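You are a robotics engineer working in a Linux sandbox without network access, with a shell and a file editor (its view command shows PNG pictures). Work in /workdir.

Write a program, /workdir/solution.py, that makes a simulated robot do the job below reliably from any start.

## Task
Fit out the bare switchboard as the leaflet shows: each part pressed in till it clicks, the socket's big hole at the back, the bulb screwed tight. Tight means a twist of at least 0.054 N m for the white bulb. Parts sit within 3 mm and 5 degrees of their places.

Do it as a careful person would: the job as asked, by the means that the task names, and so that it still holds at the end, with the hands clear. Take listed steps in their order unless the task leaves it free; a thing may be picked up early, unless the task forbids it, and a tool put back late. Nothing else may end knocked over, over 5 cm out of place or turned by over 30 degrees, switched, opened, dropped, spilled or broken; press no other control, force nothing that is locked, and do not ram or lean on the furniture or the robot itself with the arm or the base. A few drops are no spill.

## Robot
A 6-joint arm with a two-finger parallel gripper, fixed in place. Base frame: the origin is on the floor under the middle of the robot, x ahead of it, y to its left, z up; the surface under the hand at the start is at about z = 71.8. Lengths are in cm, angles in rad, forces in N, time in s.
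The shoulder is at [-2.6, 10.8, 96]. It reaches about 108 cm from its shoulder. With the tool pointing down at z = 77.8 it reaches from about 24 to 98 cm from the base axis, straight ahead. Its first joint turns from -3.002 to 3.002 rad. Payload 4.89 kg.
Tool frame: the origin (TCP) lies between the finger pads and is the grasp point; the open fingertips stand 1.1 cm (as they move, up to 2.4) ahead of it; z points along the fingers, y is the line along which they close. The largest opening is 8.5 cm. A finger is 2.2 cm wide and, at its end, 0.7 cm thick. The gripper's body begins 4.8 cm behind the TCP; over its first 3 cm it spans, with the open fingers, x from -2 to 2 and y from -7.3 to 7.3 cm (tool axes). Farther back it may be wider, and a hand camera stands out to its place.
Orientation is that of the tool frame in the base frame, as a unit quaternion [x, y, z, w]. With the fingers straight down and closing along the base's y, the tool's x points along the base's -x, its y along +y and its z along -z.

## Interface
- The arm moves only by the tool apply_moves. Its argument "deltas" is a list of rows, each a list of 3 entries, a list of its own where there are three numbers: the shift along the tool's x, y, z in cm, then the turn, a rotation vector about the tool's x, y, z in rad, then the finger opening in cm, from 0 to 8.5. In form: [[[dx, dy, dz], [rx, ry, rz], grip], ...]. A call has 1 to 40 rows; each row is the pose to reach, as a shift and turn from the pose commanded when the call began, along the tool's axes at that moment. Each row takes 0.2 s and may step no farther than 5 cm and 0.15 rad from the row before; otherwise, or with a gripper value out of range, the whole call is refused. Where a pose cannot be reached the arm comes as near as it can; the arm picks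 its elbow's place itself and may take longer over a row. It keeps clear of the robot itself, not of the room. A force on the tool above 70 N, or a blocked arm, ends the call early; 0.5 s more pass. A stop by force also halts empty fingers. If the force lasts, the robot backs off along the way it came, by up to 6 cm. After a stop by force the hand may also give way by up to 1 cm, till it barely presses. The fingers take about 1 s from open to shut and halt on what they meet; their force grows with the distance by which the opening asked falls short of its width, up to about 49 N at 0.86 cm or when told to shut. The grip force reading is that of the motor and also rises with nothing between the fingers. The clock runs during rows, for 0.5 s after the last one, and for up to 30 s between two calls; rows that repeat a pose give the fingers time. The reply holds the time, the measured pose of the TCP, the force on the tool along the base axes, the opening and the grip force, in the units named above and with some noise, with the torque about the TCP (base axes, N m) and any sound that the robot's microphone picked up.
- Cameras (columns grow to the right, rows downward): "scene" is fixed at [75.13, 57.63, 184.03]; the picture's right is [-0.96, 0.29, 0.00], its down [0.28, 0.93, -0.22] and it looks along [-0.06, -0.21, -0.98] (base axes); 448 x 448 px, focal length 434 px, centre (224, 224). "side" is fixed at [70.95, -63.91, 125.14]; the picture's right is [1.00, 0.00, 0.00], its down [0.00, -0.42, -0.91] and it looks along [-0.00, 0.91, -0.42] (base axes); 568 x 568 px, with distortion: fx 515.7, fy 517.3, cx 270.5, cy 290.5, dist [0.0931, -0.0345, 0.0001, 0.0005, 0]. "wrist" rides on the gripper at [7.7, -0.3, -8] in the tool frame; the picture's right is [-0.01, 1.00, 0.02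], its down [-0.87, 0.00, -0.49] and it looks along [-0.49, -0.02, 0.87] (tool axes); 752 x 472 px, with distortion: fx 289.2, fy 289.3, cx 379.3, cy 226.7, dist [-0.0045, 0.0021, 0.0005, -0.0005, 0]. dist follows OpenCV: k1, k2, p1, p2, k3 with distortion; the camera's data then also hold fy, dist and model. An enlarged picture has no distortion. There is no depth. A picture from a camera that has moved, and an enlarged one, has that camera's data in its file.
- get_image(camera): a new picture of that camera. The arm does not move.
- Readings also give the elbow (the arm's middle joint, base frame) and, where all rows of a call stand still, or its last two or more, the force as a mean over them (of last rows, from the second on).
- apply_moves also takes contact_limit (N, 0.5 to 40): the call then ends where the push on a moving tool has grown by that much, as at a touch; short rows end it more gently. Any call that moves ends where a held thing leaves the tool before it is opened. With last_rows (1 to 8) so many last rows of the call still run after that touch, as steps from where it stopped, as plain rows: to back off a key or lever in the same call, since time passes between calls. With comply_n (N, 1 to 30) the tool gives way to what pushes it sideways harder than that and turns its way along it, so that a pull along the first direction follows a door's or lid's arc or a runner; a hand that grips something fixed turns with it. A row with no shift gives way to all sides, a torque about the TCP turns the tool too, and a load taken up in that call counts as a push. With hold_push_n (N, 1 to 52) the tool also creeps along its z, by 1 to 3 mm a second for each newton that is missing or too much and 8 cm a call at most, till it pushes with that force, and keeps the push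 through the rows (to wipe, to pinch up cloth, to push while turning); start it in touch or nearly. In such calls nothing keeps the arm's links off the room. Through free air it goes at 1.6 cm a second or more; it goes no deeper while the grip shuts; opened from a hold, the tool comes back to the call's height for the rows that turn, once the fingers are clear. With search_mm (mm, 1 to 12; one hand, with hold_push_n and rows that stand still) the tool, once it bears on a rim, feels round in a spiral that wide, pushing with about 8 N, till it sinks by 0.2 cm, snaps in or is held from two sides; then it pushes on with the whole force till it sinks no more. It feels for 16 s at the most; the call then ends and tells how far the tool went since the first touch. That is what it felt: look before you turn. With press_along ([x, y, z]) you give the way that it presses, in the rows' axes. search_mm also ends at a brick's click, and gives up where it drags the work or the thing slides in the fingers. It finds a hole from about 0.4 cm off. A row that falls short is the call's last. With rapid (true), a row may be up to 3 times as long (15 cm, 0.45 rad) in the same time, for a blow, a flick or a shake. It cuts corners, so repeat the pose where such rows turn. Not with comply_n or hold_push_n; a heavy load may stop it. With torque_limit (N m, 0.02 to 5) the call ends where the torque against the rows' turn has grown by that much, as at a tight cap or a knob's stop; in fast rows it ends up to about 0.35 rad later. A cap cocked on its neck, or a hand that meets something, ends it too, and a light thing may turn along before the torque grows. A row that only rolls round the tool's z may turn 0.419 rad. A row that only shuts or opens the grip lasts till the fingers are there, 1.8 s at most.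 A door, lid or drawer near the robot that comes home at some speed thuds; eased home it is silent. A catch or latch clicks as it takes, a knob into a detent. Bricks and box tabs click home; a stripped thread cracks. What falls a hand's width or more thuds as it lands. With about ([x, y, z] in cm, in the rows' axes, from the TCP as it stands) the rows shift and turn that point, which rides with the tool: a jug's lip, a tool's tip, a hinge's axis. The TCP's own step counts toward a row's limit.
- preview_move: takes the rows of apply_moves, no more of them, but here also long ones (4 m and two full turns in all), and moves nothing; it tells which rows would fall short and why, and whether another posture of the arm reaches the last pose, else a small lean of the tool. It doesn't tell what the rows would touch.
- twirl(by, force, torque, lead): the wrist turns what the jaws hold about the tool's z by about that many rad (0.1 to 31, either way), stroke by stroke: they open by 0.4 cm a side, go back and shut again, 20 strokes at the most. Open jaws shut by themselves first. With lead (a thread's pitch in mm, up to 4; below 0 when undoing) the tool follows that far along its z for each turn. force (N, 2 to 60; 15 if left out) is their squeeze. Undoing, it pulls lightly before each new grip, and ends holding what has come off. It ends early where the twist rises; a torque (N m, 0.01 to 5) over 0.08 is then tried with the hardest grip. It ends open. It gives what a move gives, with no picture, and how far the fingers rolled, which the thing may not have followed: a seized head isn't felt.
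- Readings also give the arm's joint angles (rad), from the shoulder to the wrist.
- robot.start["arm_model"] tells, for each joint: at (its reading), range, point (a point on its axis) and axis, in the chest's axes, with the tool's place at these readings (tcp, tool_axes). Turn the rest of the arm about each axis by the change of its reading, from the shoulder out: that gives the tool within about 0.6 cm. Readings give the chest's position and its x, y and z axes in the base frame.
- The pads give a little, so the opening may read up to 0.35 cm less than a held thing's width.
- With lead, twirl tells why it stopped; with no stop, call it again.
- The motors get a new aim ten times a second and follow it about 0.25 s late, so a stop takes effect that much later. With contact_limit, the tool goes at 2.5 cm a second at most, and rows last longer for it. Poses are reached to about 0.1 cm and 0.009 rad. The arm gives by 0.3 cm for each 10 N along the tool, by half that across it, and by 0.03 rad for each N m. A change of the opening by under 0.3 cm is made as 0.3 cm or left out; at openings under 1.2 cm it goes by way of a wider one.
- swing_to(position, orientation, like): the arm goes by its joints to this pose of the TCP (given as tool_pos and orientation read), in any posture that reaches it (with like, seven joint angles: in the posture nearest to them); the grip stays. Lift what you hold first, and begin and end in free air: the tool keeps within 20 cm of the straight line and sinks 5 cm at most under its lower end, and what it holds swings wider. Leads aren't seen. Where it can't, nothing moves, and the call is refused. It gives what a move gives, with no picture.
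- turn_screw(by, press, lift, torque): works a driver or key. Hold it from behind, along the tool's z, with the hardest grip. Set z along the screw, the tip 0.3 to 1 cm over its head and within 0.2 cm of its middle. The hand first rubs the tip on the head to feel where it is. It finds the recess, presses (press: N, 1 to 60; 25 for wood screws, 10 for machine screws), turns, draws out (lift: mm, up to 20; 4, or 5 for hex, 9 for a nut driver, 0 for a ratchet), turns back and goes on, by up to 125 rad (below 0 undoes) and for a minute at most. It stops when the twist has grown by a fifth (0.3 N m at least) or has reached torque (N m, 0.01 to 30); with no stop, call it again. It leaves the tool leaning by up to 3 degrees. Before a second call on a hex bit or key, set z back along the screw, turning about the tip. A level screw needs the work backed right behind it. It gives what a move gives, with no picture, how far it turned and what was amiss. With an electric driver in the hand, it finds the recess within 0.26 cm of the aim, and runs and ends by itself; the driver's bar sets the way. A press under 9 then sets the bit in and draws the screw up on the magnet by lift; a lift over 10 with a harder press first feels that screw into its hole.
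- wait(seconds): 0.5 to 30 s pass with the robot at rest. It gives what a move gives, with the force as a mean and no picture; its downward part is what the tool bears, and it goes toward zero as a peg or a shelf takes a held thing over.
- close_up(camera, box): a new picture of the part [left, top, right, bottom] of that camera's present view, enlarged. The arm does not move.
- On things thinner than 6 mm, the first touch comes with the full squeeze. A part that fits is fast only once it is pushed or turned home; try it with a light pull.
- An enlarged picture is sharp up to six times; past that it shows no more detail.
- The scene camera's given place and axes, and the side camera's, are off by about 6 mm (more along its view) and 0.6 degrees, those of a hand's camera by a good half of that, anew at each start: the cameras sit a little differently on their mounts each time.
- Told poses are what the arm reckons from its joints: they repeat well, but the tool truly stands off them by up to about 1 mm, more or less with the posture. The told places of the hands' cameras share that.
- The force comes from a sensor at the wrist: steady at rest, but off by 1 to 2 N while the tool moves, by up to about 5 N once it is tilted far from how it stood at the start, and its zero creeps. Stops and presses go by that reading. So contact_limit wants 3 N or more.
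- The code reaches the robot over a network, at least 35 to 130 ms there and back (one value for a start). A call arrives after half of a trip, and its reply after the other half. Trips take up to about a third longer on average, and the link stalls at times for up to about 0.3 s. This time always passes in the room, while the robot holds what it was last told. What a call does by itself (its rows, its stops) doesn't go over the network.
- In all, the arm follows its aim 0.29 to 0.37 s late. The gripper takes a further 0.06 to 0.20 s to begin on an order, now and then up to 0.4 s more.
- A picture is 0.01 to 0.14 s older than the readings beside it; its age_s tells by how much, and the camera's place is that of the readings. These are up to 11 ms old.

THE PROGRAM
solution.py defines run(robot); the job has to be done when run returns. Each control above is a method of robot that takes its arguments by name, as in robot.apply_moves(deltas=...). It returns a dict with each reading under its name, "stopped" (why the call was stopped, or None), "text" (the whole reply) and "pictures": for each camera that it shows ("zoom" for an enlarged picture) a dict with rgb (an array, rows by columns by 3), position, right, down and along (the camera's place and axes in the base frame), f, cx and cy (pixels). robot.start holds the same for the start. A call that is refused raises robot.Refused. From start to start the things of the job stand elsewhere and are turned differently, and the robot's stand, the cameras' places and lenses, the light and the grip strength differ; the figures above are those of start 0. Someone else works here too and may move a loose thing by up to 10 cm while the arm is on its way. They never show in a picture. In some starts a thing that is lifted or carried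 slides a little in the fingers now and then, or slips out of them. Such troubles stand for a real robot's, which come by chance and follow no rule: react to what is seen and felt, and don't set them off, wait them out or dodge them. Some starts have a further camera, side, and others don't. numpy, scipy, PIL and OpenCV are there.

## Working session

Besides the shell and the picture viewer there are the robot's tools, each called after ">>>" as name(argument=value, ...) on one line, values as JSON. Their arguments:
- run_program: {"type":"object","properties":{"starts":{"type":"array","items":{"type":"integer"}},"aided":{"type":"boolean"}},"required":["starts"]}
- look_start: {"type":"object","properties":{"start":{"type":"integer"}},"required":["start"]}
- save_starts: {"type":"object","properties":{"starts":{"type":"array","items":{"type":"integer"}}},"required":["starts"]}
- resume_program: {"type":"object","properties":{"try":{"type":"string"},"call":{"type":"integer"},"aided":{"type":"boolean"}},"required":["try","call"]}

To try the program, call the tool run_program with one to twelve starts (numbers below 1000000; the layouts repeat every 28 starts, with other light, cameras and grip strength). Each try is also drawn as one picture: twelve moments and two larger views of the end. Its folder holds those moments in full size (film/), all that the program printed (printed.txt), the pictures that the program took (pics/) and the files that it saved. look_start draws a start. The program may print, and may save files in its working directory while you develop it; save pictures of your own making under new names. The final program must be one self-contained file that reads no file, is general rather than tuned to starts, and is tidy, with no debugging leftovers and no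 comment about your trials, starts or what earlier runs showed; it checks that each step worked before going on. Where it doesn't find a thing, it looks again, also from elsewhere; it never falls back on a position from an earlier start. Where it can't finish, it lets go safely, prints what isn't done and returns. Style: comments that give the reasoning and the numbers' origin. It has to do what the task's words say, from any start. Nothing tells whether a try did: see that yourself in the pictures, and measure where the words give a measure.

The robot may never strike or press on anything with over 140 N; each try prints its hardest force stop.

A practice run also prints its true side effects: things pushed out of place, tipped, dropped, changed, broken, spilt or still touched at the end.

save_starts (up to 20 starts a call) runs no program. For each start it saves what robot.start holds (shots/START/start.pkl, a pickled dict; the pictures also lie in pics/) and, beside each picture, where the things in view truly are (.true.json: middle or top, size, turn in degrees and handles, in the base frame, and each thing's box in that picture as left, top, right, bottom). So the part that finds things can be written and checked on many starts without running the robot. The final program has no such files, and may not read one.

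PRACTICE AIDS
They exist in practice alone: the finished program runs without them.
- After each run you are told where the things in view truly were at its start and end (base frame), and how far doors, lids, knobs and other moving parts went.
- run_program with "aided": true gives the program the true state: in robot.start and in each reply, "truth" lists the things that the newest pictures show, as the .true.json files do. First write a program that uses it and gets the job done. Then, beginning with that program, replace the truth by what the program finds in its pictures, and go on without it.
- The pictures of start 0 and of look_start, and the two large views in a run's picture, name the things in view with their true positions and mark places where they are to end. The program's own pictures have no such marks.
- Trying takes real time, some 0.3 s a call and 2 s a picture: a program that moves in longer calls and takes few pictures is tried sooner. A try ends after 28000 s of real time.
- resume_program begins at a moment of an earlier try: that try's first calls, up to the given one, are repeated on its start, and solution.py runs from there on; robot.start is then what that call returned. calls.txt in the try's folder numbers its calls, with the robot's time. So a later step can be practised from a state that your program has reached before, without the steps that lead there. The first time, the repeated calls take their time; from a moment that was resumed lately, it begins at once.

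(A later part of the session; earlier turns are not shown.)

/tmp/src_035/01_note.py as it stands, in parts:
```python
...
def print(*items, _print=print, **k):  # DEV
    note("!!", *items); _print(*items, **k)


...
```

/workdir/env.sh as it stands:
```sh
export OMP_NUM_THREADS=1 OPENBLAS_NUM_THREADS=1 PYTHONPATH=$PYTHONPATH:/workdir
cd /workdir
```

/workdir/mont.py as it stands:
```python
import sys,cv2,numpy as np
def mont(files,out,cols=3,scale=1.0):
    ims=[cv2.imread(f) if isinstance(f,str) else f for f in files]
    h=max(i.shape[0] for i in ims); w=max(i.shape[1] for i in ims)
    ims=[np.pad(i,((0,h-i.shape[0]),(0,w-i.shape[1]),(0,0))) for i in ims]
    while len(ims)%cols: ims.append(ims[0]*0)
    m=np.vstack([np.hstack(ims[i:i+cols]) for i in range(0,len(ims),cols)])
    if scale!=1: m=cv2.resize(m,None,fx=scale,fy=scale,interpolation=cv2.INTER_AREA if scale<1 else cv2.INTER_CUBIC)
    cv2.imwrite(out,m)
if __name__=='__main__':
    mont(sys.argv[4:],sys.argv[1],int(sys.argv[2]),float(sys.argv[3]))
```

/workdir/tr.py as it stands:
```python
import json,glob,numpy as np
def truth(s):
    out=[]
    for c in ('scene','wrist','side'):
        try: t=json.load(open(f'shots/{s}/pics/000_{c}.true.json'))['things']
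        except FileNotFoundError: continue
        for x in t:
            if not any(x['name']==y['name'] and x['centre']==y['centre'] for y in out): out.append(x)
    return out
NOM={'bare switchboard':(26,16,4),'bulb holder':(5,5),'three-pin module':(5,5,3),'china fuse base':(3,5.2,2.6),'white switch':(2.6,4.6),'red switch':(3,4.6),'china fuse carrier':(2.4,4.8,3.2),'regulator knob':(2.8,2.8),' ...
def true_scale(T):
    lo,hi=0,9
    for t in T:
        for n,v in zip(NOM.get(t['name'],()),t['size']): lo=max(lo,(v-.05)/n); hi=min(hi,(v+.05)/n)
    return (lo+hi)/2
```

```bash
cd /workdir && cat src/50_bench.py
```

```text
# ------------------------------------------------------------------ the workplace


class Trouble(Exception):
    """A step did not work as planned."""


class NoWay(Trouble):
    """A move was not begun, as it has no room."""


class Lost(Trouble):
    """A thing was sought everywhere, in vain."""


class Bench:
    """What is known of the workplace, how it is found out, and how to get about in it."""

    def __init__(self, robot):
        self.arm = Arm(robot)
        self.eyes = Eyes(robot, self.arm)
        self.table, self.scale = ROUGH_TABLE, 1.0
        self.board = self.tray = self.leaflet = None
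        self.loose, self.clutter = [], []  # Parts lying about; places of things that are no parts, such as eggshells
        self.felt = []  # places where a fingertip may have met something unseen
        self.picked = []  # places where parts have lain, so nothing else stands there
        self.fitted = []  # Parts, posed in the board's frame
        self.held = None  # a Part, posed in the tool frame

    # ---- the map

    def on_board(self, place):
        return apply(self.board, np.multiply(place, self.scale))

    def bearing(self, point):
        return heading(point - self.arm.base)

    def inward(self, point):
        return unit((self.arm.base - point) * [1, 1, 0])

    @property
    def assembly(self):
        return board_shape(self.scale, len(self.fitted))

    def board_solids(self):
        return [apply(self.board, corners) for corners in self.assembly.solids]

    def tray_solids(self):
        return [] if self.tray is None else [apply(self.tray, corners * self.scale) for _, corners in TRAY_SOLIDS]

    def ground(self, without=None, with_board=True, berth=0.75):
        solids = self.leaflet + self.tray_solids() + (self.board_solids() if with_board else [])
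        solids += [rod(1.6, -1.8, 1.3, n=8) + place for place in self.clutter]
        solids += [rod(0.4, -1, 0, n=8) + place for place in self.felt]
        solids += [apply(part.pose, corners)
                   for part in self.loose if part is not without for corners in part.shape.solids]
        known = [circle(45, 0) + self.arm.base, self.on_board(oblong(34, 22, 0))] + self.tray_solids()
        known += [circle(5, 0) + place for place in self.picked + [part.middle for part in self.loose]]
        middle = self.board[:3, 3] + 20 * self.inward(self.board[:3, 3])
        return Ground(np.r_[middle[:2], self.table], solids, np.vstack(known), berth)

    # ---- getting about

    def room(self, ground, T, heights):
        """The height to spare under the hand, its load and the arm."""
        points = np.vstack(hand_points(round(float(np.clip(self.arm.width, 0, WIDE_OPEN)), 1)))[::3]
        if self.held:
            points = np.vstack([points, apply(self.held.pose, self.held.shape.corners)])
        return min(ground.gaps(apply(T, points), heights).min(), ground.arm_gap(self.arm.links(T)))

    def route(self, goal):
        """Rows to the goal: straight if that is clear, else up, across and down, as low as will do.
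        Where there is no room for a wide berth, the rows are short, so that they cut no corners."""
        arm, ground, start = self.arm, self.ground(), self.arm.aim

        def clear(rows, heights, spare):
            return all(arm.passes(T) and self.room(ground, T, heights) > spare for T in rows)

        brisk = 2.2 if self.held else arm.ROW_SHIFT  # a part that slips out at speed tumbles far
        for heights, step in ((ground.roomy, brisk), (ground.wide, 1.5), (ground.tight, 0.8)):
            rows = arm.line(start, goal, step)
            if clear([start] + rows, heights, 1.5):
                return rows
            for lift, back in sorted(itertools.product((0, 2, 4, 7, 11, 16, 24), (0, 2, 6, 14, 25)), key=sum):
                level = max(start[2, 3], goal[2, 3]) + lift
                a, b = (shifted(T, Z * (level - T[2, 3]) + back * self.inward(T[:3, 3])) for T in (start, goal))
                up, across, down = arm.line(start, a, 2.2), arm.line(a, b, step), arm.line(b, goal, 2)
                if clear([a] + across, heights, 1.5) and clear(up + down[:-1], ground.tight, 0):
                    return up + across + down
        raise NoWay("no clear way there")

    def travel(self, goal):
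        stopped = self.arm.follow(self.route(goal) + [goal] * 2)
        if stopped:
            raise Trouble(f"stopped on the way: {stopped}")
        self.arm.tare()

    def go_to_any(self, poses):
        ground = self.ground()
        for T in poses:
            if self.arm.reaches(T) and self.room(ground, T, ground.roomy) > 2:
                with contextlib.suppress(NoWay):
                    return self.travel(T)
        raise NoWay("no place to look from")

    def look(self, point, radius, side=0.0, yaw=0.0):
        """Move to where the point is in clear view, and take its picture."""
        distance = max(20, radius / np.tan(self.eyes.field_half))
        self.go_to_any(self.eyes.vantage(point, distance + more, self.bearing(point) + yaw, lean, side)
                       for more in (0, 6, 14) for lean in (0.1, 0.25, 0.4, 0.6))
        return self.zoom(point, radius)

    def zoom(self, point, radius):
        view = self.eyes.zoom(point, radius)
        for corners in self.held.shape.solids if self.held else ():
            view.cover(apply(self.eyes.tool(view) @ self.held.pose, rounded(corners, 0.08)))
        return view

    # ---- finding the large things

    def look_round(self):
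        """Find the board and the leaflet from afar, measure board and camera from near, then find the tray."""
        start = self.arm.pose[:3, 3]
        for swing in (0, 0.5, -0.6):  # the arm may hide the board from the scene camera
            if swing:
                self.stand_back(self.bearing(start) + swing)
            scene = self.eyes.scene()
            middle = scene.on_level(scene.centre, self.table + BOARD_HEIGHT)
            share, self.board, self.scale = find_board(scene, middle, 50, SIZES)
            if share > 0.62:
                break
        front, leaflet = self.locate_leaflet()
        for _ in range(4):
            if self.calibrate():
                break
        else:
            raise Trouble("the switchboard was not found")
        front.pose = front.told @ self.eyes.mount
        self.place_leaflet(front, leaflet, 6)
        self.locate_tray()

    def post(self, bearing, lean=0.0):
        """A tool pose over the counter's front edge, higher than anything on it."""
        R = turn(Z * bearing)
        return pose(R @ DOWN @ turn(-Y * lean), np.r_[(self.arm.base + 52 * R[:, 0])[:2], self.table + 35])

    def stand_back(self, bearing):
        """Look out over the counter from a post. The way there is an arc, since a straight one would fold
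        the arm back against its mast."""
        first = self.bearing(self.arm.aim[:3, 3])
        angles = np.linspace(first, bearing, 1 + int(abs(bearing - first) / 0.35), endpoint=False)
        posts = [self.arm.aim] + [self.post(angle) for angle in angles] + [self.post(bearing, 0.55)] * 2
        self.arm.follow([T for a, b in zip(posts, posts[1:]) for T in self.arm.line(a, b)])

    def beside_board(self, swing):
        """The point on the table that lies so many rad round the robot from the board."""
        return self.arm.base + turn(Z * swing) @ (np.r_[self.board[:2, 3], self.table] - self.arm.base)

    def locate_leaflet(self):
        """The leaflet is the one tall thing near the work. Returns a view of it, and its place."""
        for swing in (-0.4, 0.4, -0.7, -0.15):
            self.stand_back(self.bearing(self.beside_board(swing)))
            view = self.eyes.wide()
            place = self.place_leaflet(view, self.beside_board(swing), 30)
            if place is not None:
                return view, place
        raise Trouble("the leaflet was not found")

    def place_leaflet(self, view, near, radius):
        share, T, scale = find_leaflet(view, np.r_[near[:2], self.table], radius)
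        note("leaflet", share, T[:3, 3], heading(T[:, 0]), scale)
        if share < 0.52:
            return None
        self.leaflet = [apply(T, corners * scale) for corners in (LEAFLET_BULK, LEAFLET_FOOT)]
        return T[:3, 3]

    def calibrate(self):
        """Measure the board's pose and size and the camera's mount from five views with the wrist turned
        different ways. False if they disagree, as when the board was moved meanwhile."""
        self.eyes.mount = np.eye(4)
        views, found = [self.look(self.board[:3, 3], 16)], []
        share, board, scale = find_board(views[0], np.r_[self.board[:2, 3], self.table + BOARD_HEIGHT], 16, SIZES)
        note("board", share, board[:3, 3], scale)
        if share < 0.5:
            return False
        # One view can't tell size from distance, so the table's rough height settles both for now.
        eye = views[0].eye
        farther = (eye[2] - self.table) / (eye[2] - board[2, 3] + BOARD_HEIGHT * scale)
        middle, scale = eye + (board[:3, 3] - eye) * farther, round(scale * farther, 3)
        self.board, self.scale = levelled(pose(board[:3, :3], middle)), scale
        for yaw in (None, 0.3, 1.9, -1.3, -2.6):
            if yaw is not None:
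                self.go_to_any(self.eyes.vantage(middle + back * self.inward(middle), distance,
                                                 self.bearing(middle) + yaw)
                               for distance in (19, 24, 30) for back in (0, 3, 6, 9, 13, 18))
                views.append(self.eyes.zoom(middle, 12))
            _, T, _ = find_board(views[-1], middle, 4, [scale])  # half a turn of the wrist doubles the mount's error
            T = fit_pose(board_shape(scale), T, views[-1:], (0.3, 0.15), slack=(0.02, 0.02, 0.1, 2, 2, 1))
            found.append(Edges(board_shape(scale), T, views[-1], 0.2))

        def unpack(x):
            return shifted(turned(self.board, Z * x[0], middle), x[1:4]), pose(turn(x[4:7]), x[7:10]), 1 + x[10]

        def misfit(x, spread):
            T, mount, growth = unpack(x)
            errors = np.concatenate([e.errors(T, e.view.told @ mount, growth) for e in found]) / spread
            weights = np.concatenate([20 * e.strength * e.length / max(100, e.length.sum()) for e in found])
            # The mount is told to be off by about 0.35 cm and 0.007 rad.
            return np.r_[np.sign(errors) * np.sqrt(weights * np.log1p(errors ** 2)), x[4:7] / 0.007, x[7:10] / 0.35]

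        x = np.zeros(11)
        for spread in (0.5, 0.1, 0.02):
            x = least_squares(misfit, x, args=(spread,)).x
        board, mount, growth = unpack(x)
        agreed = [(abs(e.errors(board, e.view.told @ mount, growth)) < 0.1) @ e.length / max(40, e.length.sum())
                  for e in found]
        note("calibration", x, np.array(agreed))
        if min(agreed) < 0.5:
            return False
        self.board, self.scale = board, round(scale * growth, 4)
        self.eyes.cast = np.median(np.vstack([view.greys() for view in views]), 0)  # the counter round it is grey
        self.table = board[2, 3] - BOARD_HEIGHT * self.scale
        # With the tool always down, the views can't tell the camera's height on it from the board's: a touch can.
        error = self.feel_board()
        note("touch", error)
        if abs(error) > 1.3:
            return False
        self.board, self.table = shifted(board, Z * error), self.table + error
        self.eyes.mount = shifted(mount, -error * self.eyes.bracket[2, :3])
        return edge_share(board_shape(self.scale), self.board, [self.look(middle, 10)], 0.1) > 0.6

    def feel_board(self):
        """How much higher than thought the board's top is, felt with shut fingers between its rows of holes."""
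        arm, spot = self.arm, self.on_board((-1, -0.5, 0))
        yaw = self.bearing(spot) + wrap(2 * (heading(self.board[:, 0]) - self.bearing(spot) - np.pi / 2)) / 2
        arm.opening = 0.0
        leans = [turn(Z * yaw) @ DOWN @ turn(-Y * lean) for lean in (0, 0.15, 0.3, 0.5)]
        self.go_to_any(pose(R, spot + height * Z - tip_reach(0) * R[:, 2]) for height in (3, 5) for R in leans)
        arm.stay(3)
        arm.move(shifted(arm.aim, Z * (spot[2] + 1.2 + tip_reach(0) - arm.aim[2, 3])), 0.5, contact_limit=4)
        arm.move(shifted(arm.aim, -2.8 * Z), 0.15, contact_limit=4)
        tips = apply(arm.pose, oblong(PAD_WIDTH, 1, tip_reach(0)))[:, 2].min()
        arm.move(shifted(arm.pose, 5 * Z + self.inward(spot)), 2)
        arm.jaws(WIDE_OPEN)
        return tips - spot[2]

    def locate_tray(self):
        """Seek the tray on either side of the board, and confirm it in a view of its own."""
        for swing in (0.4, -0.4, 0.7, 0.0):
            tray = pose(place=self.beside_board(swing) + 6 * self.inward(self.beside_board(swing)))
            for shown, radius in ((20, 24), (15, 8)):
                view = self.look(tray[:3, 3], shown)
                view.cover(self.on_board(box(26.6, 16.6, -3.6, 0)))
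                share, tray = find_tray(view, np.r_[tray[:2, 3], self.table], radius, self.scale)
                note("tray", share, tray[:3, 3], heading(tray[:, 0]))
            if share > 0.5:
                self.tray = levelled(tray, self.table)
                return
        raise Trouble("the tray with the parts was not found")

    def check_board(self, *views):
        """Whether the views show the board still about where it was. If so, its pose is brought up to date.
        The fit leaves the height free: seen at a graze, the arm's error of 1 mm in it would pass for 3 mm sideways."""
        share, seen = max((fit_board(views, self.board, self.assembly, reaches + (0.25, 0.15, 0.08), LEVEL)
                           for reaches in ((), (0.9, 0.6, 0.4))), key=lambda item: item[0])
        note("    board", share, (seen - self.board)[:3, 3])
        if share > 0.55:
            self.board = levelled(seen, self.board[2, 3])
        return share > 0.55

    def require_board(self):
        view = self.zoom(self.arm.pose[:3, 3], 15)
        if not self.check_board(view):
            raise Trouble("the switchboard is no longer where it was")
        return view

    def locate_board(self):
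        """Make sure of the board's place from above; someone may have moved it."""
        for shown, side in ((13, 0), (13, 0.3), (20, -0.3), (13, 0), (13, 0.3)):
            view = self.look(self.board[:3, 3], shown, side)
            if self.check_board(view):
                return
            share, seen, _ = find_board(view, self.board[:3, 3], shown + 3, [self.scale], len(self.fitted))
            note("    board sought", share, seen[:3, 3])
            if share > 0.45:
                self.board = levelled(seen, self.board[2, 3])
        raise Trouble("the switchboard was not found again")

    # ---- finding the parts

    def wanted(self):
        return [name for name, _ in STEPS[len(self.fitted):]]

    def inspect(self, point, radius, lost=None):
        """Look at a spot from the left and the right, and bring the map of it up to date. Returns the parts seen."""
        views = [self.look(point, radius, side) for side in (0.35, -0.35)]
        support = Ground(np.r_[point[:2], self.table], self.tray_solids() + self.board_solids(), circle(200, 0))
        sockets = np.vstack([apply(self.tray, RACK_HOLES * self.scale), self.on_board([seat for _, seat in STEPS])])
        others = [(self.assembly, self.board), (Shape(TRAY_SOLIDS, (), self.scale, 3), shifted(self.tray, -0.1 * Z))]
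        spotter = Spotter(views, support, sockets, others, self.scale)

        def covered(place):
            return norm((place - point)[:2]) < 1.6 * radius - 1 and spotter.shows(place, 2.5)

        kept = [part for part in self.loose if not covered(part.middle)]
        known = kept + [part.at(self.board @ part.pose) for part in self.fitted]
        spotter.others += obstacles(kept)
        found, strange = spotter.parts(sorted(set(self.wanted())), point, 1.6 * radius,
                                       [part for part in self.loose if covered(part.middle)], known, lost)
        self.loose = found + [part for part in kept if all(other.distance(part.middle) > 0 for other in found)]
        strange += [place for place in self.clutter
                    if not covered(place) and all(part.distance(place) > 1 for part in found)]
        self.clutter = [place for place in strange if place[2] < self.board[2, 3]]  # none lies on the board
        note("    seen", [(p.name, round(float(p.score), 2), round(np.degrees(tilt(p.pose)))) for p in found], len(strange))
        return found

    def search(self, middle, enough, lost=None, spots=14):
        """Inspect spots ever farther round middle, till enough is found. The spots overlap by a part's size."""
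        inward = self.inward(middle)
        offsets = grid((0, 1, -1, 2, -2), (0, 1, -1, 2, -2)) @ [19 * np.cross(Z, inward), 12 * inward]
        for offset in sorted(offsets, key=norm)[:spots]:
            spot = np.r_[(middle + offset)[:2], self.table + 2]
            if not enough() and 40 < norm((spot - self.arm.base)[:2]) < 108:
                with contextlib.suppress(NoWay):
                    self.inspect(spot, 11, lost)

    def survey(self):
        def all_seen():
            seen = [part.name for part in self.loose]
            return all(seen.count(name) >= self.wanted().count(name) for name in self.wanted())
        self.search(self.tray[:3, 3], all_seen, spots=9)

    def find(self, name, last_seen):
        """A part of this name, freshly measured from near. If it is not where it was, seek it round there."""
        def candidates(parts):
            return sorted((part for part in parts if part.name == name), key=lambda part: norm(part.middle - last_seen))

        for sweep in range(4):
            for _ in range(3):
                for part in candidates(self.loose)[:1]:
                    seen = candidates(self.inspect(part.middle, 7 + 1.5 * sweep, name if sweep else None))
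                    if seen and norm(seen[0].middle - part.middle) < 6:
                        return seen[0]
                    self.loose, last_seen = [other for other in self.loose if other is not part], part.middle
            if sweep < 3:
                print(f"Looking for the {name}.")
                self.locate_board()
                if sweep:
                    self.locate_tray()
                    self.loose = []
                self.search((last_seen, self.tray[:3, 3], self.board[:3, 3])[sweep],
                            lambda: candidates(self.loose), name)
        raise Lost(f"the {name} is nowhere to be seen")
```

```bash
cd /workdir && ls runs/039_start473 runs/039_start473/film; ls runs/039_start473/pics | head -60; cat runs/039_start473/printed.txt | head -30; head -70 runs/039_start473/calls.txt | cut -c1-200; cat showc.py
```

```text
runs/039_start473:
calls.txt
film
film.png
pics
printed.txt
solution.py

runs/039_start473/film:
00_0s.png
01_33s.png
02_59s.png
03_107s.png
04_138s.png
05_194s.png
06_255s.png
07_369s.png
08_514s.png
09_766s.png
10_924s.png
11_1061s.png
000_scene.json
000_scene.png
000_side.json
000_side.png
000_wrist.json
000_wrist.png
001_wrist.json
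001_wrist.png
002_scene.json
002_scene.png
005_wrist.json
005_wrist.png
008_zoom.json
008_zoom.png
010_zoom.json
010_zoom.png
013_zoom.json
013_zoom.png
017_zoom.json
017_zoom.png
020_zoom.json
020_zoom.png
032_zoom.json
032_zoom.png
034_zoom.json
034_zoom.png
037_zoom.json
037_zoom.png
039_zoom.json
039_zoom.png
042_zoom.json
042_zoom.png
045_zoom.json
045_zoom.png
047_zoom.json
047_zoom.png
050_zoom.json
050_zoom.png
052_zoom.json
052_zoom.png
055_zoom.json
055_zoom.png
057_zoom.json
057_zoom.png
060_zoom.json
060_zoom.png
067_zoom.json
067_zoom.png
070_zoom.json
070_zoom.png
071_zoom.json
071_zoom.png
085_zoom.json
085_zoom.png
087_zoom.json
087_zoom.png
090_zoom.json
090_zoom.png
092_zoom.json
092_zoom.png
Looking for the pilot lamp.
Looking for the pilot lamp.
Looking for the pilot lamp.
Giving up: the pilot lamp is nowhere to be seen.
Not done: the pilot lamp is not fitted; the white switch is not fitted; the white switch is not fitted; the regulator is not fitted; the red switch is not fitted; the fuse carrier is not fitted; the knob is not fitted; the adaptor is not fitted; the bulb is not fitted.
1 0.1 s get_image
2 0.2 s get_image
3 6.6 s apply_moves
4 6.7 s get_image
5 11.9 s apply_moves
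6 12.0 s close_up
7 16.7 s apply_moves
8 16.8 s close_up
9 21.1 s apply_moves
10 21.2 s close_up
11 27.2 s apply_moves
12 28.8 s apply_moves
13 28.9 s close_up
14 32.8 s apply_moves
15 32.9 s close_up
16 39.4 s apply_moves
17 40.6 s apply_moves
18 42.0 s apply_moves
19 43.6 s apply_moves
20 46.6 s apply_moves
21 48.0 s apply_moves
22 50.4 s apply_moves
23 52.3 s apply_moves
24 52.4 s close_up
25 56.2 s apply_moves
26 56.3 s close_up
27 59.2 s apply_moves
28 59.4 s close_up
29 62.1 s apply_moves
30 62.2 s close_up
31 64.3 s apply_moves
32 64.4 s close_up
33 74.6 s apply_moves
34 74.7 s close_up
35 76.8 s apply_moves
36 76.9 s close_up
37 85.7 s apply_moves
38 85.8 s close_up
39 88.0 s apply_moves
40 88.1 s close_up
41 93.5 s apply_moves
42 93.6 s close_up
43 95.5 s apply_moves
44 95.7 s close_up
45 100.7 s apply_moves
46 100.8 s close_up
47 102.3 s apply_moves
48 104.9 s apply_moves
49 106.7 s apply_moves
50 108.3 s apply_moves
51 109.8 s apply_moves
52 109.9 s close_up
53 115.4 s apply_moves
54 115.5 s close_up
55 115.7 s close_up
56 117.6 s apply_moves
57 119.0 s apply_moves
58 121.0 s apply_moves
59 122.8 s apply_moves
60 124.5 s apply_moves
61 125.9 s apply_moves
62 127.3 s apply_moves
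63 128.7 s apply_moves
64 130.3 s apply_moves
65 131.5 s apply_moves
66 133.4 s apply_moves
67 133.5 s close_up
68 135.4 s apply_moves
69 135.5 s close_up
70 138.2 s apply_moves
"""showc.py cols scale run:call,call ... """
from lib import *
ims=[]
for a in sys.argv[3:]:
    run,cs=a.split(':'); m={c:p for c,t,p in callpics(run)}
    for c in cs.split(','):
        im=rpic(run,m[int(c)])['rgb'][...,::-1].copy(); cv2.putText(im,f'{run} c{c}',(5,30),0,1,(0,255,255),2); ims.append(im)
mont(ims,'v/a.png',int(sys.argv[1]),float(sys.argv[2]))
```

View /workdir/runs/039_start473/film.png

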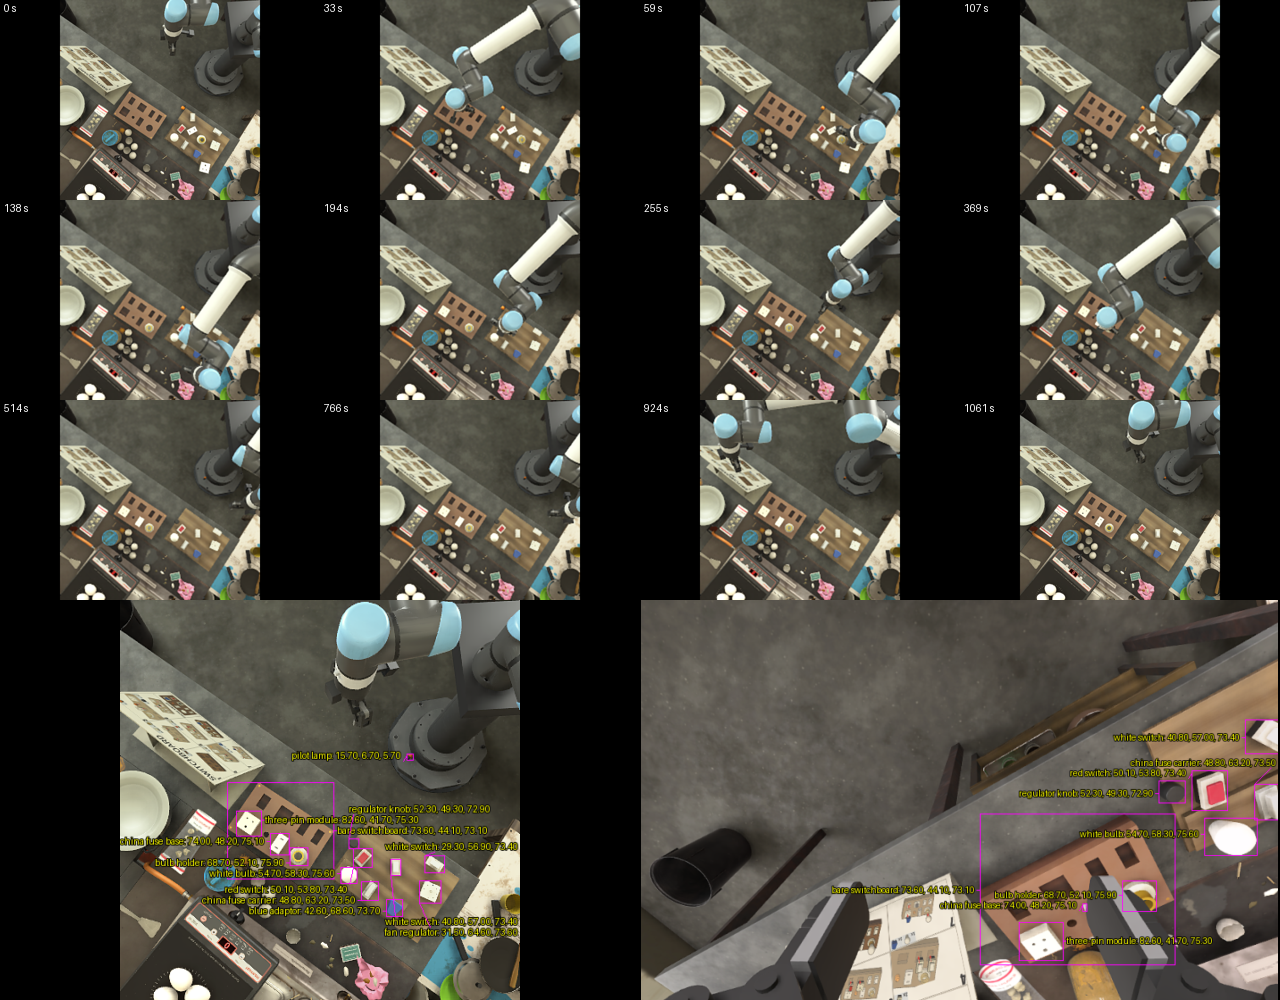

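```bash
cd /workdir && . ./env.sh && cat lib.py | head -80; python3 - <<'E'
import cv2,glob,numpy as np
fs=sorted(glob.glob('runs/039_start473/film/*.png'))[:8]
ims=[]
for f in fs:
    im=cv2.imread(f); print(f,im.shape)
    h,w=im.shape[:2]
    c=im[int(h*0.40):int(h*0.78),int(w*0.48):int(w*0.86)]
    c=cv2.resize(c,(480,480),interpolation=cv2.INTER_CUBIC); cv2.putText(c,f[-12:],(5,20),0,0.7,(0,255,255),2); ims.append(c)
cv2.imwrite('v/a.png',np.vstack([np.hstack(ims[:4]),np.hstack(ims[4:])]))
E
```

```text
import glob,pickle,sys,time,json
for _f in sorted(glob.glob('/workdir/src/*.py')): exec(compile(open(_f).read(),_f,'exec'))
from mont import mont
from tr import truth,true_scale
np.set_printoptions(precision=2,suppress=True,linewidth=200)
cv2.setNumThreads(1)
TN={'three-pin module':'socket','china fuse base':'fuse base','fan regulator':'regulator','china fuse carrier':'fuse carrier','regulator knob':'knob','blue adaptor':'adaptor','white bulb':'bulb'}
def draw(sh,T,v,im=None,col=(0,255,0)):
    im=v.rgb[...,::-1].copy() if im is None else im
    idx,_=sh.edges_seen(apply(inverse(T),v.eye)); d=sh.tangent[idx]*sh.length[idx,None]*.3
    for a,b in zip(v.project(apply(T,sh.point[idx]-d)),v.project(apply(T,sh.point[idx]+d))): cv2.line(im,tuple((a*16).astype(int)),tuple((b*16).astype(int)),col,1,cv2.LINE_AA,4)
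    return im
class Fake:
    def __init__(s,start): s.start=start
def shot(s): return pickle.load(open(f'/workdir/shots/{s}/start.pkl','rb'))
def load(run):
    d=pickle.load(open(glob.glob(f'/workdir/runs/{run}')[-1]+'/data.pkl','rb'))
    for p in d['pics']: p['rgb']=cv2.imdecode(p['rgb'],1)
    return d
def hview(d,i):
    p=d['pics'][i]; v=View(p,d['mount']); tool=v.told@inverse(d['bracket'])
    for lo,hi in hand_boxes(np.clip(p['grip'],0,8.5))[:12]: v.cover(apply(tool,grid(*zip(lo-.08,hi+.08))))
    return v
def shade(v): return (v.rgb[...,::-1]*(.55+.45*v.free[...,None])+(1-v.free[...,None])*[60,0,0]).astype('u1').copy()
def rpic(run,n):
    f=glob.glob(f'/workdir/runs/{run}/pics/{n:03d}_*.png')[-1]; p=json.load(open(f[:-3]+'json')); p['rgb']=cv2.imread(f)[...,::-1]; return p
def callpics(run):
    """call number -> picture number"""
    d=glob.glob(f'/workdir/runs/{run}')[-1]
    cs=[(int(l.split()[0]),float(l.split()[1])) for l in open(d+'/calls.txt') if 'close_up' in l or 'get_image' in l]
    ps=sorted(int(f.split('/')[-1].split('_')[0]) for f in glob.glob(d+'/pics/*.png')); ps=[p for p in ps if p]
    return [(c,t,p) for (c,t),p in zip(cs,ps)]
import re
def rig(run):
    d=glob.glob(f'/workdir/runs/{run}')[-1]; s=shot(int(run.split('start')[1])); a=Arm(Fake(s)); br=inverse(a.pose)@camera_pose(s['pictures']['wrist'])
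    L=open(d+'/printed.txt').read(); x=np.array(re.findall(r'calibration \[(.*?)\]',L)[-1].split(),float); t=float(re.search(r'touch (\S+)',L).group(1))
    return br,shifted(pose(turn(x[4:7]),x[7:10]),-t*br[2,:3])
def snaps(run): return pickle.load(open(f'/workdir/runs/{run}/snaps.pkl','rb'))
def jobat(run,call):
    d=snaps(run)[call]; j=Job.__new__(Job); j.arm=Arm(Fake(shot(0))); j.eyes=Eyes.__new__(Eyes); j.eyes.bracket=d['bracket']; j.eyes.arm=j.arm; restore(j,d); j.arm.state=dict(j.arm.state,grip_width=d['width']); return j
def viewat(run,call):
    return jobat(run,call).eyes.from_hand(rpic(run,[p for c,t,p in callpics(run) if c==call][0]))
def say(*a): sys.stdout.write(' '.join(str(round(float(i),2) if isinstance(i,(float,np.floating)) else i) for i in a)+'\n')
def reinspect(run,calls,radius=11,lost=None):
    """replay an inspect; returns job, views, found"""
    j=jobat(run,calls[0]); vs=[viewat(run,c) for c in calls]; it=iter(vs); j.look=lambda *a,**k:next(it)
    return j,vs,j.inspect(vs[0].on_level(vs[0].size/2,j.table+2),radius,lost)
def crop(im,v,p,r=4):
    c=v.project(p); h=r*v.density(p); M=np.array([[200/h,0,200-c[0]*200/h],[0,200/h,200-c[1]*200/h]]); return cv2.warpAffine(im,M,(400,400),flags=cv2.INTER_CUBIC)
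runs/039_start473/film/00_0s.png (400, 640, 3)
runs/039_start473/film/01_33s.png (400, 640, 3)
runs/039_start473/film/02_59s.png (400, 640, 3)
runs/039_start473/film/03_107s.png (400, 640, 3)
runs/039_start473/film/04_138s.png (400, 640, 3)
runs/039_start473/film/05_194s.png (400, 640, 3)
runs/039_start473/film/06_255s.png (400, 640, 3)
runs/039_start473/film/07_369s.png (400, 640, 3)
```

View /workdir/v/a.png

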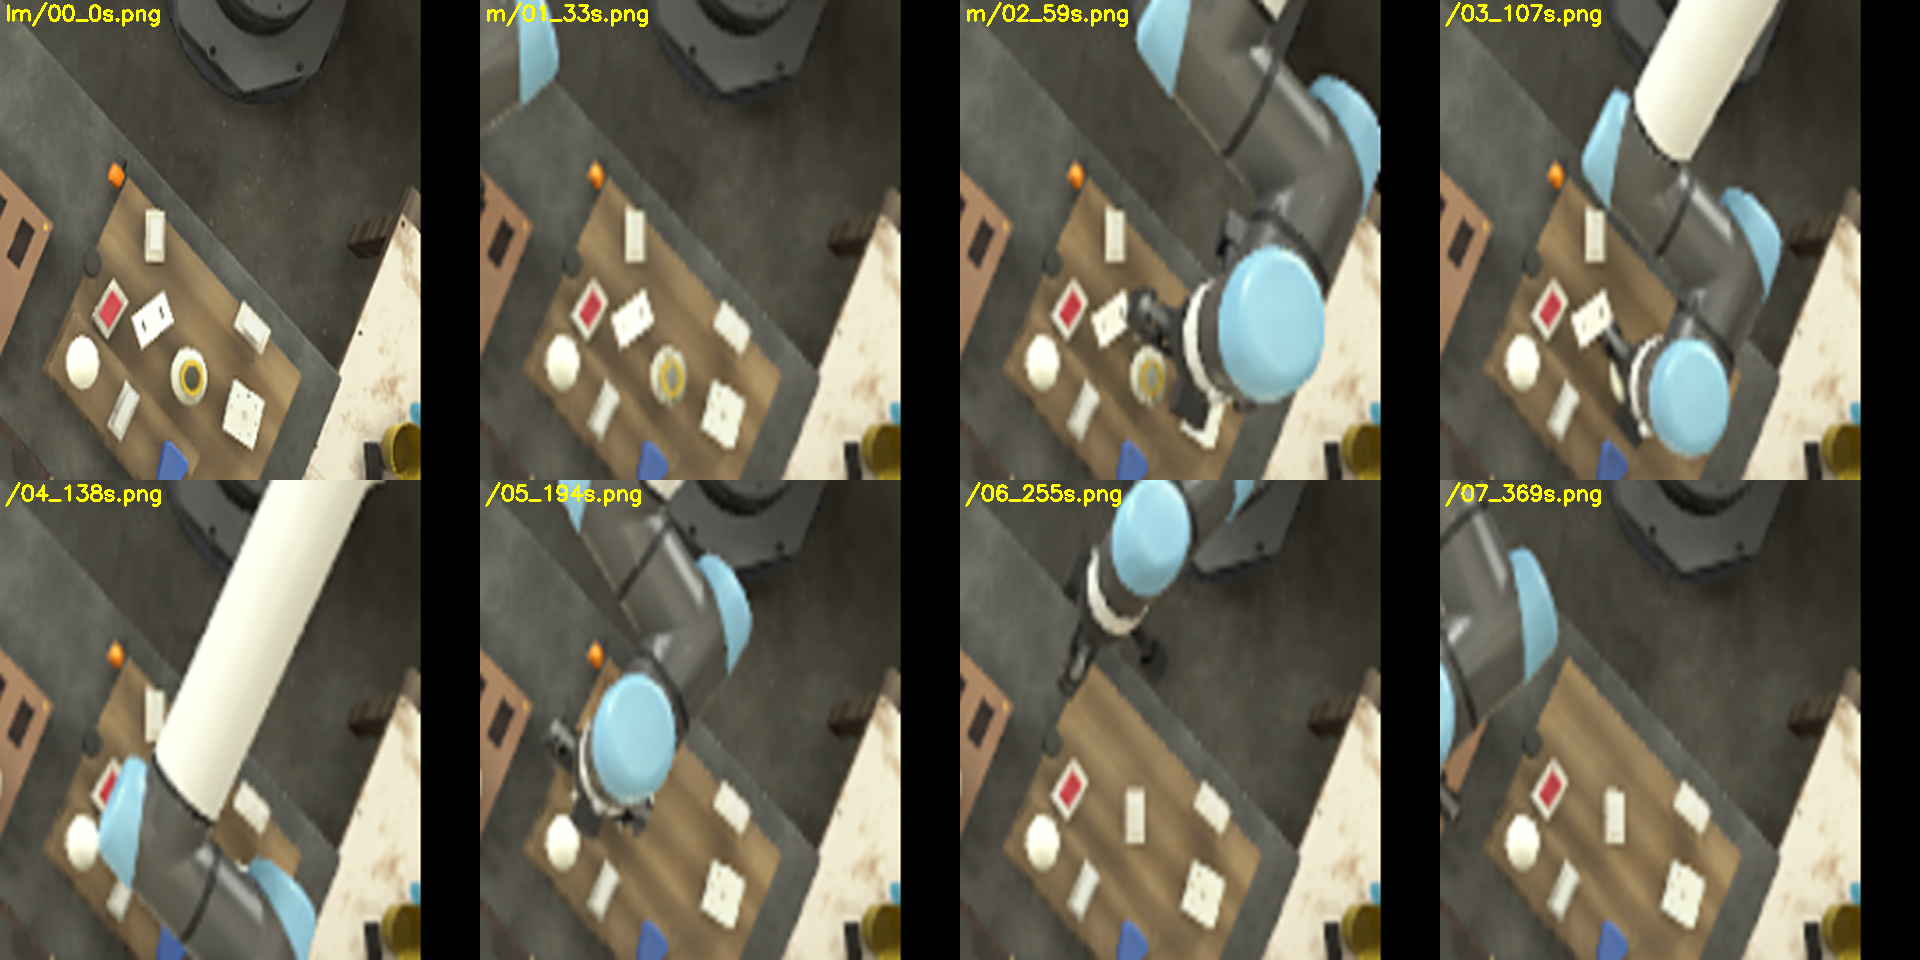

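```bash
cd /workdir && . ./env.sh && awk '$2>190 && $2<345' runs/039_start473/calls.txt | awk '{printf "%s:%s:%s ", $1,$2,substr($4,1,1)}'; echo
```

```text
98:190.5:a 99:190.6:c 100:193.6:a 101:193.7:c 102:195.6:a 103:195.7:c 104:201.2:a 105:201.3:c 106:203.4:a 107:206.0:a 108:208.3:a 109:209.9:a 110:211.3:a 111:211.4:c 112:216.4:a 113:216.5:c 114:216.9:c 115:218.8:a 116:220.4:a 117:222.8:a 118:224.6:a 119:225.9:a 120:227.3:a 121:228.7:a 122:230.1:a 123:231.3:a 124:233.2:a 125:233.3:c 126:235.2:a 127:235.4:c 128:238.1:a 129:238.2:c 130:240.1:a 131:240.3:c 132:255.0:a 133:255.2:c 134:256.6:a 135:259.2:a 136:261.6:a 137:263.2:a 138:264.6:a 139:264.7:c 140:270.2:a 141:272.6:a 142:272.7:c 143:274.4:a 144:275.7:a 145:277.1:a 146:278.3:a 147:281.8:a 148:281.9:c 149:283.9:a 150:284.0:c 151:289.7:a 152:289.9:c 153:292.7:a 154:292.8:c 155:294.9:a 156:295.0:c 157:306.9:a 158:307.0:c 159:309.1:a 160:309.3:c 161:324.5:a 162:324.6:c 163:326.7:a 164:326.9:c 165:336.1:a 166:336.2:c 167:338.3:a 168:338.4:c 
```

```bash
cd /workdir && . ./env.sh && python3 showc.py 3 0.6 039_start473:129,131,133,139,142,148,150,152,154
```

```text
(no output)
```

View /workdir/v/a.png

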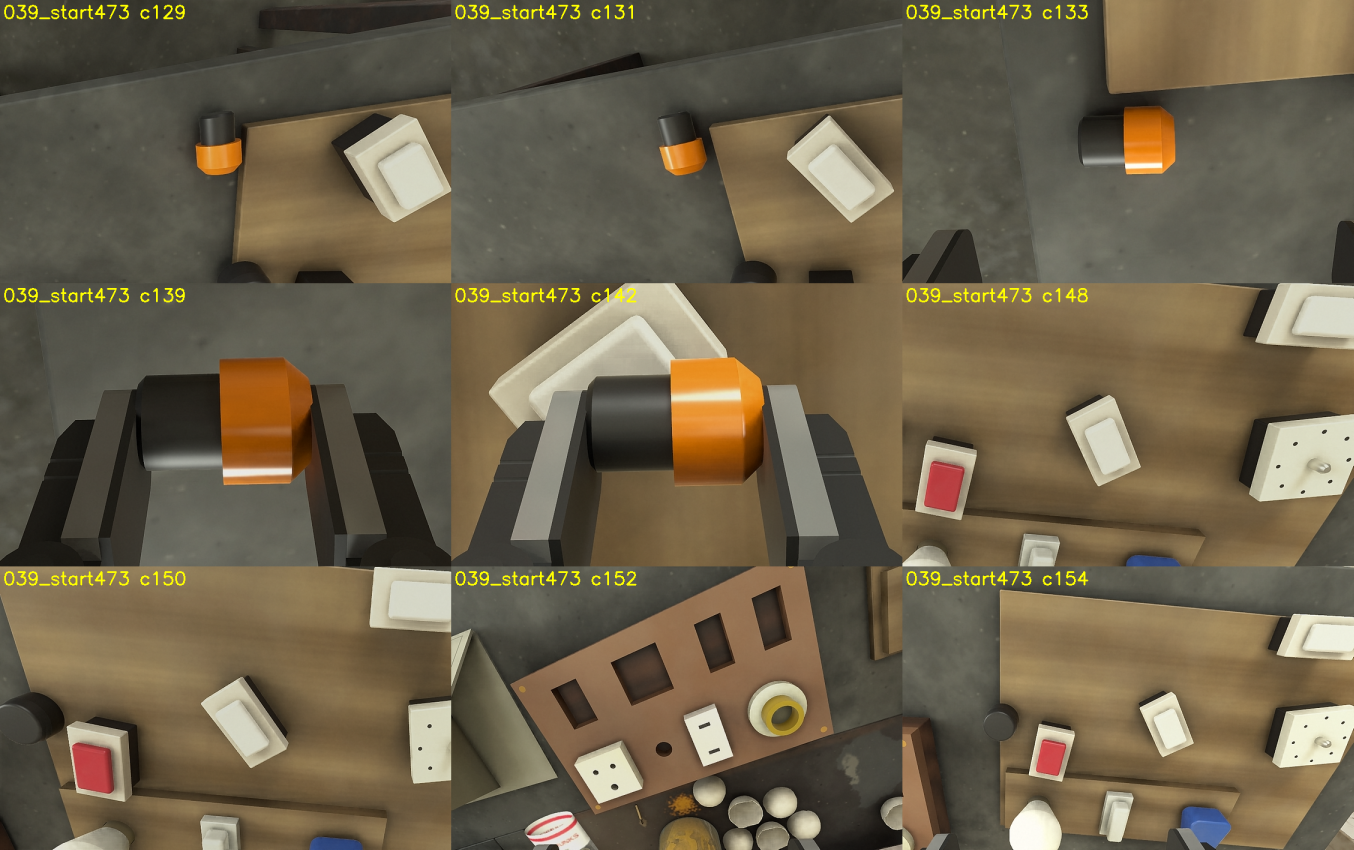

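```bash
cd /workdir && . ./env.sh; cat runs/039_start481/printed.txt; awk '{printf "%s:%d:%s ", $1,$2,substr($4,1,1)}' runs/039_start481/calls.txt; echo; ls runs/039_start481/film
```

```text
Trying again: the knob may not be fast yet.
Trying again: stopped on the way: stopped in row 12: the held thing left the tool; the commanded pose is now the measured one.
Looking for the adaptor.
Each part has clicked in, and the bulb is tight.
1:0:g 2:0:g 3:7:a 4:7:g 5:12:a 6:12:c 7:17:a 8:17:c 9:22:a 10:22:c 11:28:a 12:29:a 13:29:c 14:33:a 15:33:c 16:40:a 17:41:a 18:42:a 19:44:a 20:47:a 21:48:a 22:51:a 23:52:a 24:53:c 25:57:a 26:57:c 27:60:a 28:60:c 29:63:a 30:63:c 31:65:a 32:65:c 33:74:a 34:74:c 35:77:a 36:77:c 37:89:a 38:89:c 39:92:a 40:92:c 41:97:a 42:98:c 43:100:a 44:100:c 45:105:a 46:105:c 47:107:a 48:107:c 49:121:a 50:121:c 51:123:a 52:123:c 53:128:a 54:129:c 55:130:a 56:133:a 57:134:a 58:136:a 59:137:a 60:137:c 61:143:a 62:143:c 63:143:c 64:145:a 65:147:a 66:149:a 67:151:a 68:152:a 69:154:a 70:156:a 71:157:a 72:159:a 73:160:a 74:161:a 75:163:a 76:164:a 77:166:a 78:167:a 79:169:a 80:170:a 81:173:a 82:174:a 83:176:a 84:177:a 85:177:c 86:179:a 87:180:c 88:183:a 89:183:c 90:185:a 91:185:c 92:192:a 93:192:c 94:194:a 95:196:a 96:199:a 97:200:a 98:202:a 99:202:c 100:208:a 101:212:a 102:212:c 103:213:c 104:214:a 105:216:a 106:217:a 107:219:a 108:221:a 109:223:a 110:224:a 111:226:a 112:227:a 113:229:a 114:230:a 115:231:a 116:236:a 117:236:c 118:239:a 119:239:c 120:242:a 121:242:c 122:244:a 123:245:c 124:250:a 125:250:c 126:253:a 127:255:a 128:258:a 129:259:a 130:261:a 131:261:c 132:266:a 133:266:c 134:266:c 135:268:a 136:270:a 137:271:a 138:273:a 139:277:a 140:279:a 141:280:a 142:281:a 143:283:a 144:284:a 145:286:a 146:287:a 147:288:c 148:290:a 149:290:c 150:293:a 151:293:c 152:295:a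 153:295:c 154:300:a 155:300:c 156:303:a 157:305:a 158:307:a 159:309:a 160:310:a 161:310:c 162:316:a 163:317:a 164:317:c 165:318:c 166:320:a 167:321:a 168:323:a 169:325:a 170:327:a 171:328:a 172:330:a 173:331:a 174:333:a 175:334:a 176:336:a 177:337:c 178:339:a 179:339:c 180:342:a 181:342:c 182:344:a 183:344:c 184:351:a 185:351:c 186:352:a 187:355:a 188:357:a 189:358:a 190:360:a 191:360:c 192:363:a 193:363:c 194:364:c 195:365:a 196:367:a 197:370:a 198:372:a 199:373:a 200:375:a 201:376:a 202:378:a 203:379:a 204:383:a 205:384:a 206:384:c 207:386:a 208:389:a 209:390:a 210:392:a 211:393:a 212:395:a 213:396:a 214:398:a 215:399:a 216:403:a 217:403:c 218:405:a 219:405:c 220:408:a 221:408:c 222:410:a 223:410:c 224:414:a 225:414:c 226:416:a 227:419:a 228:421:a 229:422:a 230:424:a 231:424:c 232:429:a 233:431:a 234:431:c 235:431:c 236:433:a 237:435:a 238:437:a 239:439:a 240:441:a 241:442:a 242:444:a 243:445:a 244:446:a 245:450:a 246:451:a 247:451:c 248:453:a 249:456:a 250:458:a 251:460:a 252:461:a 253:463:a 254:465:a 255:467:a 256:468:a 257:469:a 258:471:a 259:472:a 260:475:a 261:476:c 262:478:a 263:478:c 264:480:a 265:481:c 266:483:a 267:483:c 268:489:a 269:489:c 270:491:a 271:493:a 272:495:a 273:497:a 274:498:a 275:498:c 276:504:a 277:505:a 278:505:c 279:505:c 280:507:a 281:509:a 282:511:a 283:512:a 284:514:a 285:515:a 286:517:a 287:518:a 288:520:a 289:520:c 290:522:a 291:524:a 292:526:a 293:528:a 294:529:a 295:531:a 296:533:a 297:534:a 298:536:a 299:537:a 300:539:a 301:540:a 302:541:c 303:543:a 304:543:c 305:545:a 306:545:c 307:547:a 308:547:c 309:554:a 310:554:c 311:555:a 312:558:a 313:560:a 314:562:a 315:563:a 316:563:c 317:569:a 318:570:a 319:570:c 320:570:c 321:572:a 322:575:a 323:577:a 324:579:a 325:580:a 326:582:a 327:583:a 328:585:a 329:586:a 330:588:a 331:589:a 332:589:c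 333:591:a 334:594:a 335:596:a 336:597:a 337:598:a 338:600:a 339:601:a 340:603:a 341:604:a 342:607:a 343:607:c 344:610:a 345:610:c 346:613:a 347:613:c 348:615:a 349:615:c 350:623:a 351:623:c 352:626:a 353:628:a 354:630:a 355:632:a 356:633:a 357:633:c 358:638:a 359:638:c 360:639:c 361:641:a 362:642:a 363:644:a 364:646:a 365:647:a 366:649:a 367:650:a 368:652:a 369:653:a 370:655:a 371:655:c 372:658:a 373:658:c 374:662:a 375:662:c 376:664:a 377:664:c 378:667:a 379:667:c 380:669:a 381:672:a 382:674:a 383:675:a 384:677:a 385:678:c 386:681:a 387:681:c 388:682:c 389:684:a 390:686:a 391:688:a 392:690:a 393:692:a 394:693:a 395:695:a 396:697:a 397:699:a 398:701:a 399:702:a 400:704:a 401:705:a 402:707:a 403:709:a 404:710:a 405:712:a 406:712:c 407:714:a 408:714:c 409:716:a 410:717:a 411:719:a 412:719:c 413:721:a 414:721:c 415:723:a 416:723:c 417:726:a 418:727:a 419:727:c 420:729:a 421:732:a 422:734:a 423:735:a 424:737:a 425:739:a 426:741:a 427:742:a 428:743:a 429:745:a 430:746:a 431:748:a 432:750:a 433:750:c 434:752:a 435:752:c 436:756:a 437:756:c 438:758:a 439:758:c 440:765:a 441:766:c 442:767:a 443:770:a 444:771:a 445:773:a 446:774:a 447:774:c 448:778:a 449:779:a 450:780:a 451:783:a 452:783:c 453:786:a 454:786:c 455:788:a 456:788:c 457:790:a 458:791:c 459:814:a 460:815:c 461:817:a 462:817:c 463:844:a 464:844:c 465:846:a 466:846:c 467:879:a 468:880:c 469:881:a 470:884:a 471:886:a 472:887:a 473:889:a 474:889:c 475:893:a 476:894:c 477:896:a 478:898:a 479:900:a 480:901:a 481:902:a 482:907:a 483:907:c 484:909:a 485:909:c 486:913:a 487:913:c 488:915:a 489:918:a 490:919:a 491:921:a 492:922:a 493:923:c 494:927:a 495:928:c 496:930:a 497:932:a 498:934:a 499:935:a 500:937:a 501:941:a 502:941:c 503:943:a 504:943:c 505:947:a 506:948:c 507:949:a 508:952:a 509:953:a 510:955:a 511:956:a 512:956:c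 513:962:a 514:966:a 515:966:c 516:967:c 517:969:a 518:970:a 519:972:a 520:974:a 521:976:a 522:978:a 523:979:a 524:981:a 525:983:a 526:985:a 527:986:a 528:987:a 529:989:a 530:991:a 531:992:a 532:997:a 533:997:c 534:1000:a 535:1000:c 536:1003:a 537:1003:c 538:1005:a 539:1006:c 540:1009:a 541:1009:c 542:1011:a 543:1013:a 544:1016:a 545:1017:a 546:1019:a 547:1019:c 548:1024:a 549:1026:a 550:1026:c 551:1026:c 552:1028:a 553:1029:a 554:1032:a 555:1034:a 556:1035:a 557:1037:a 558:1038:a 559:1040:a 560:1041:a 561:1045:a 562:1046:a 563:1046:c 564:1049:a 565:1101:t 566:1115:t 567:1116:a 568:1118:a 569:1120:a 570:1120:c 571:1122:a 572:1122:c 573:1124:a 574:1127:a 
00_0s.png
01_34s.png
02_75s.png
03_136s.png
04_193s.png
05_272s.png
06_375s.png
07_516s.png
08_710s.png
09_844s.png
10_986s.png
11_1128s.png
```

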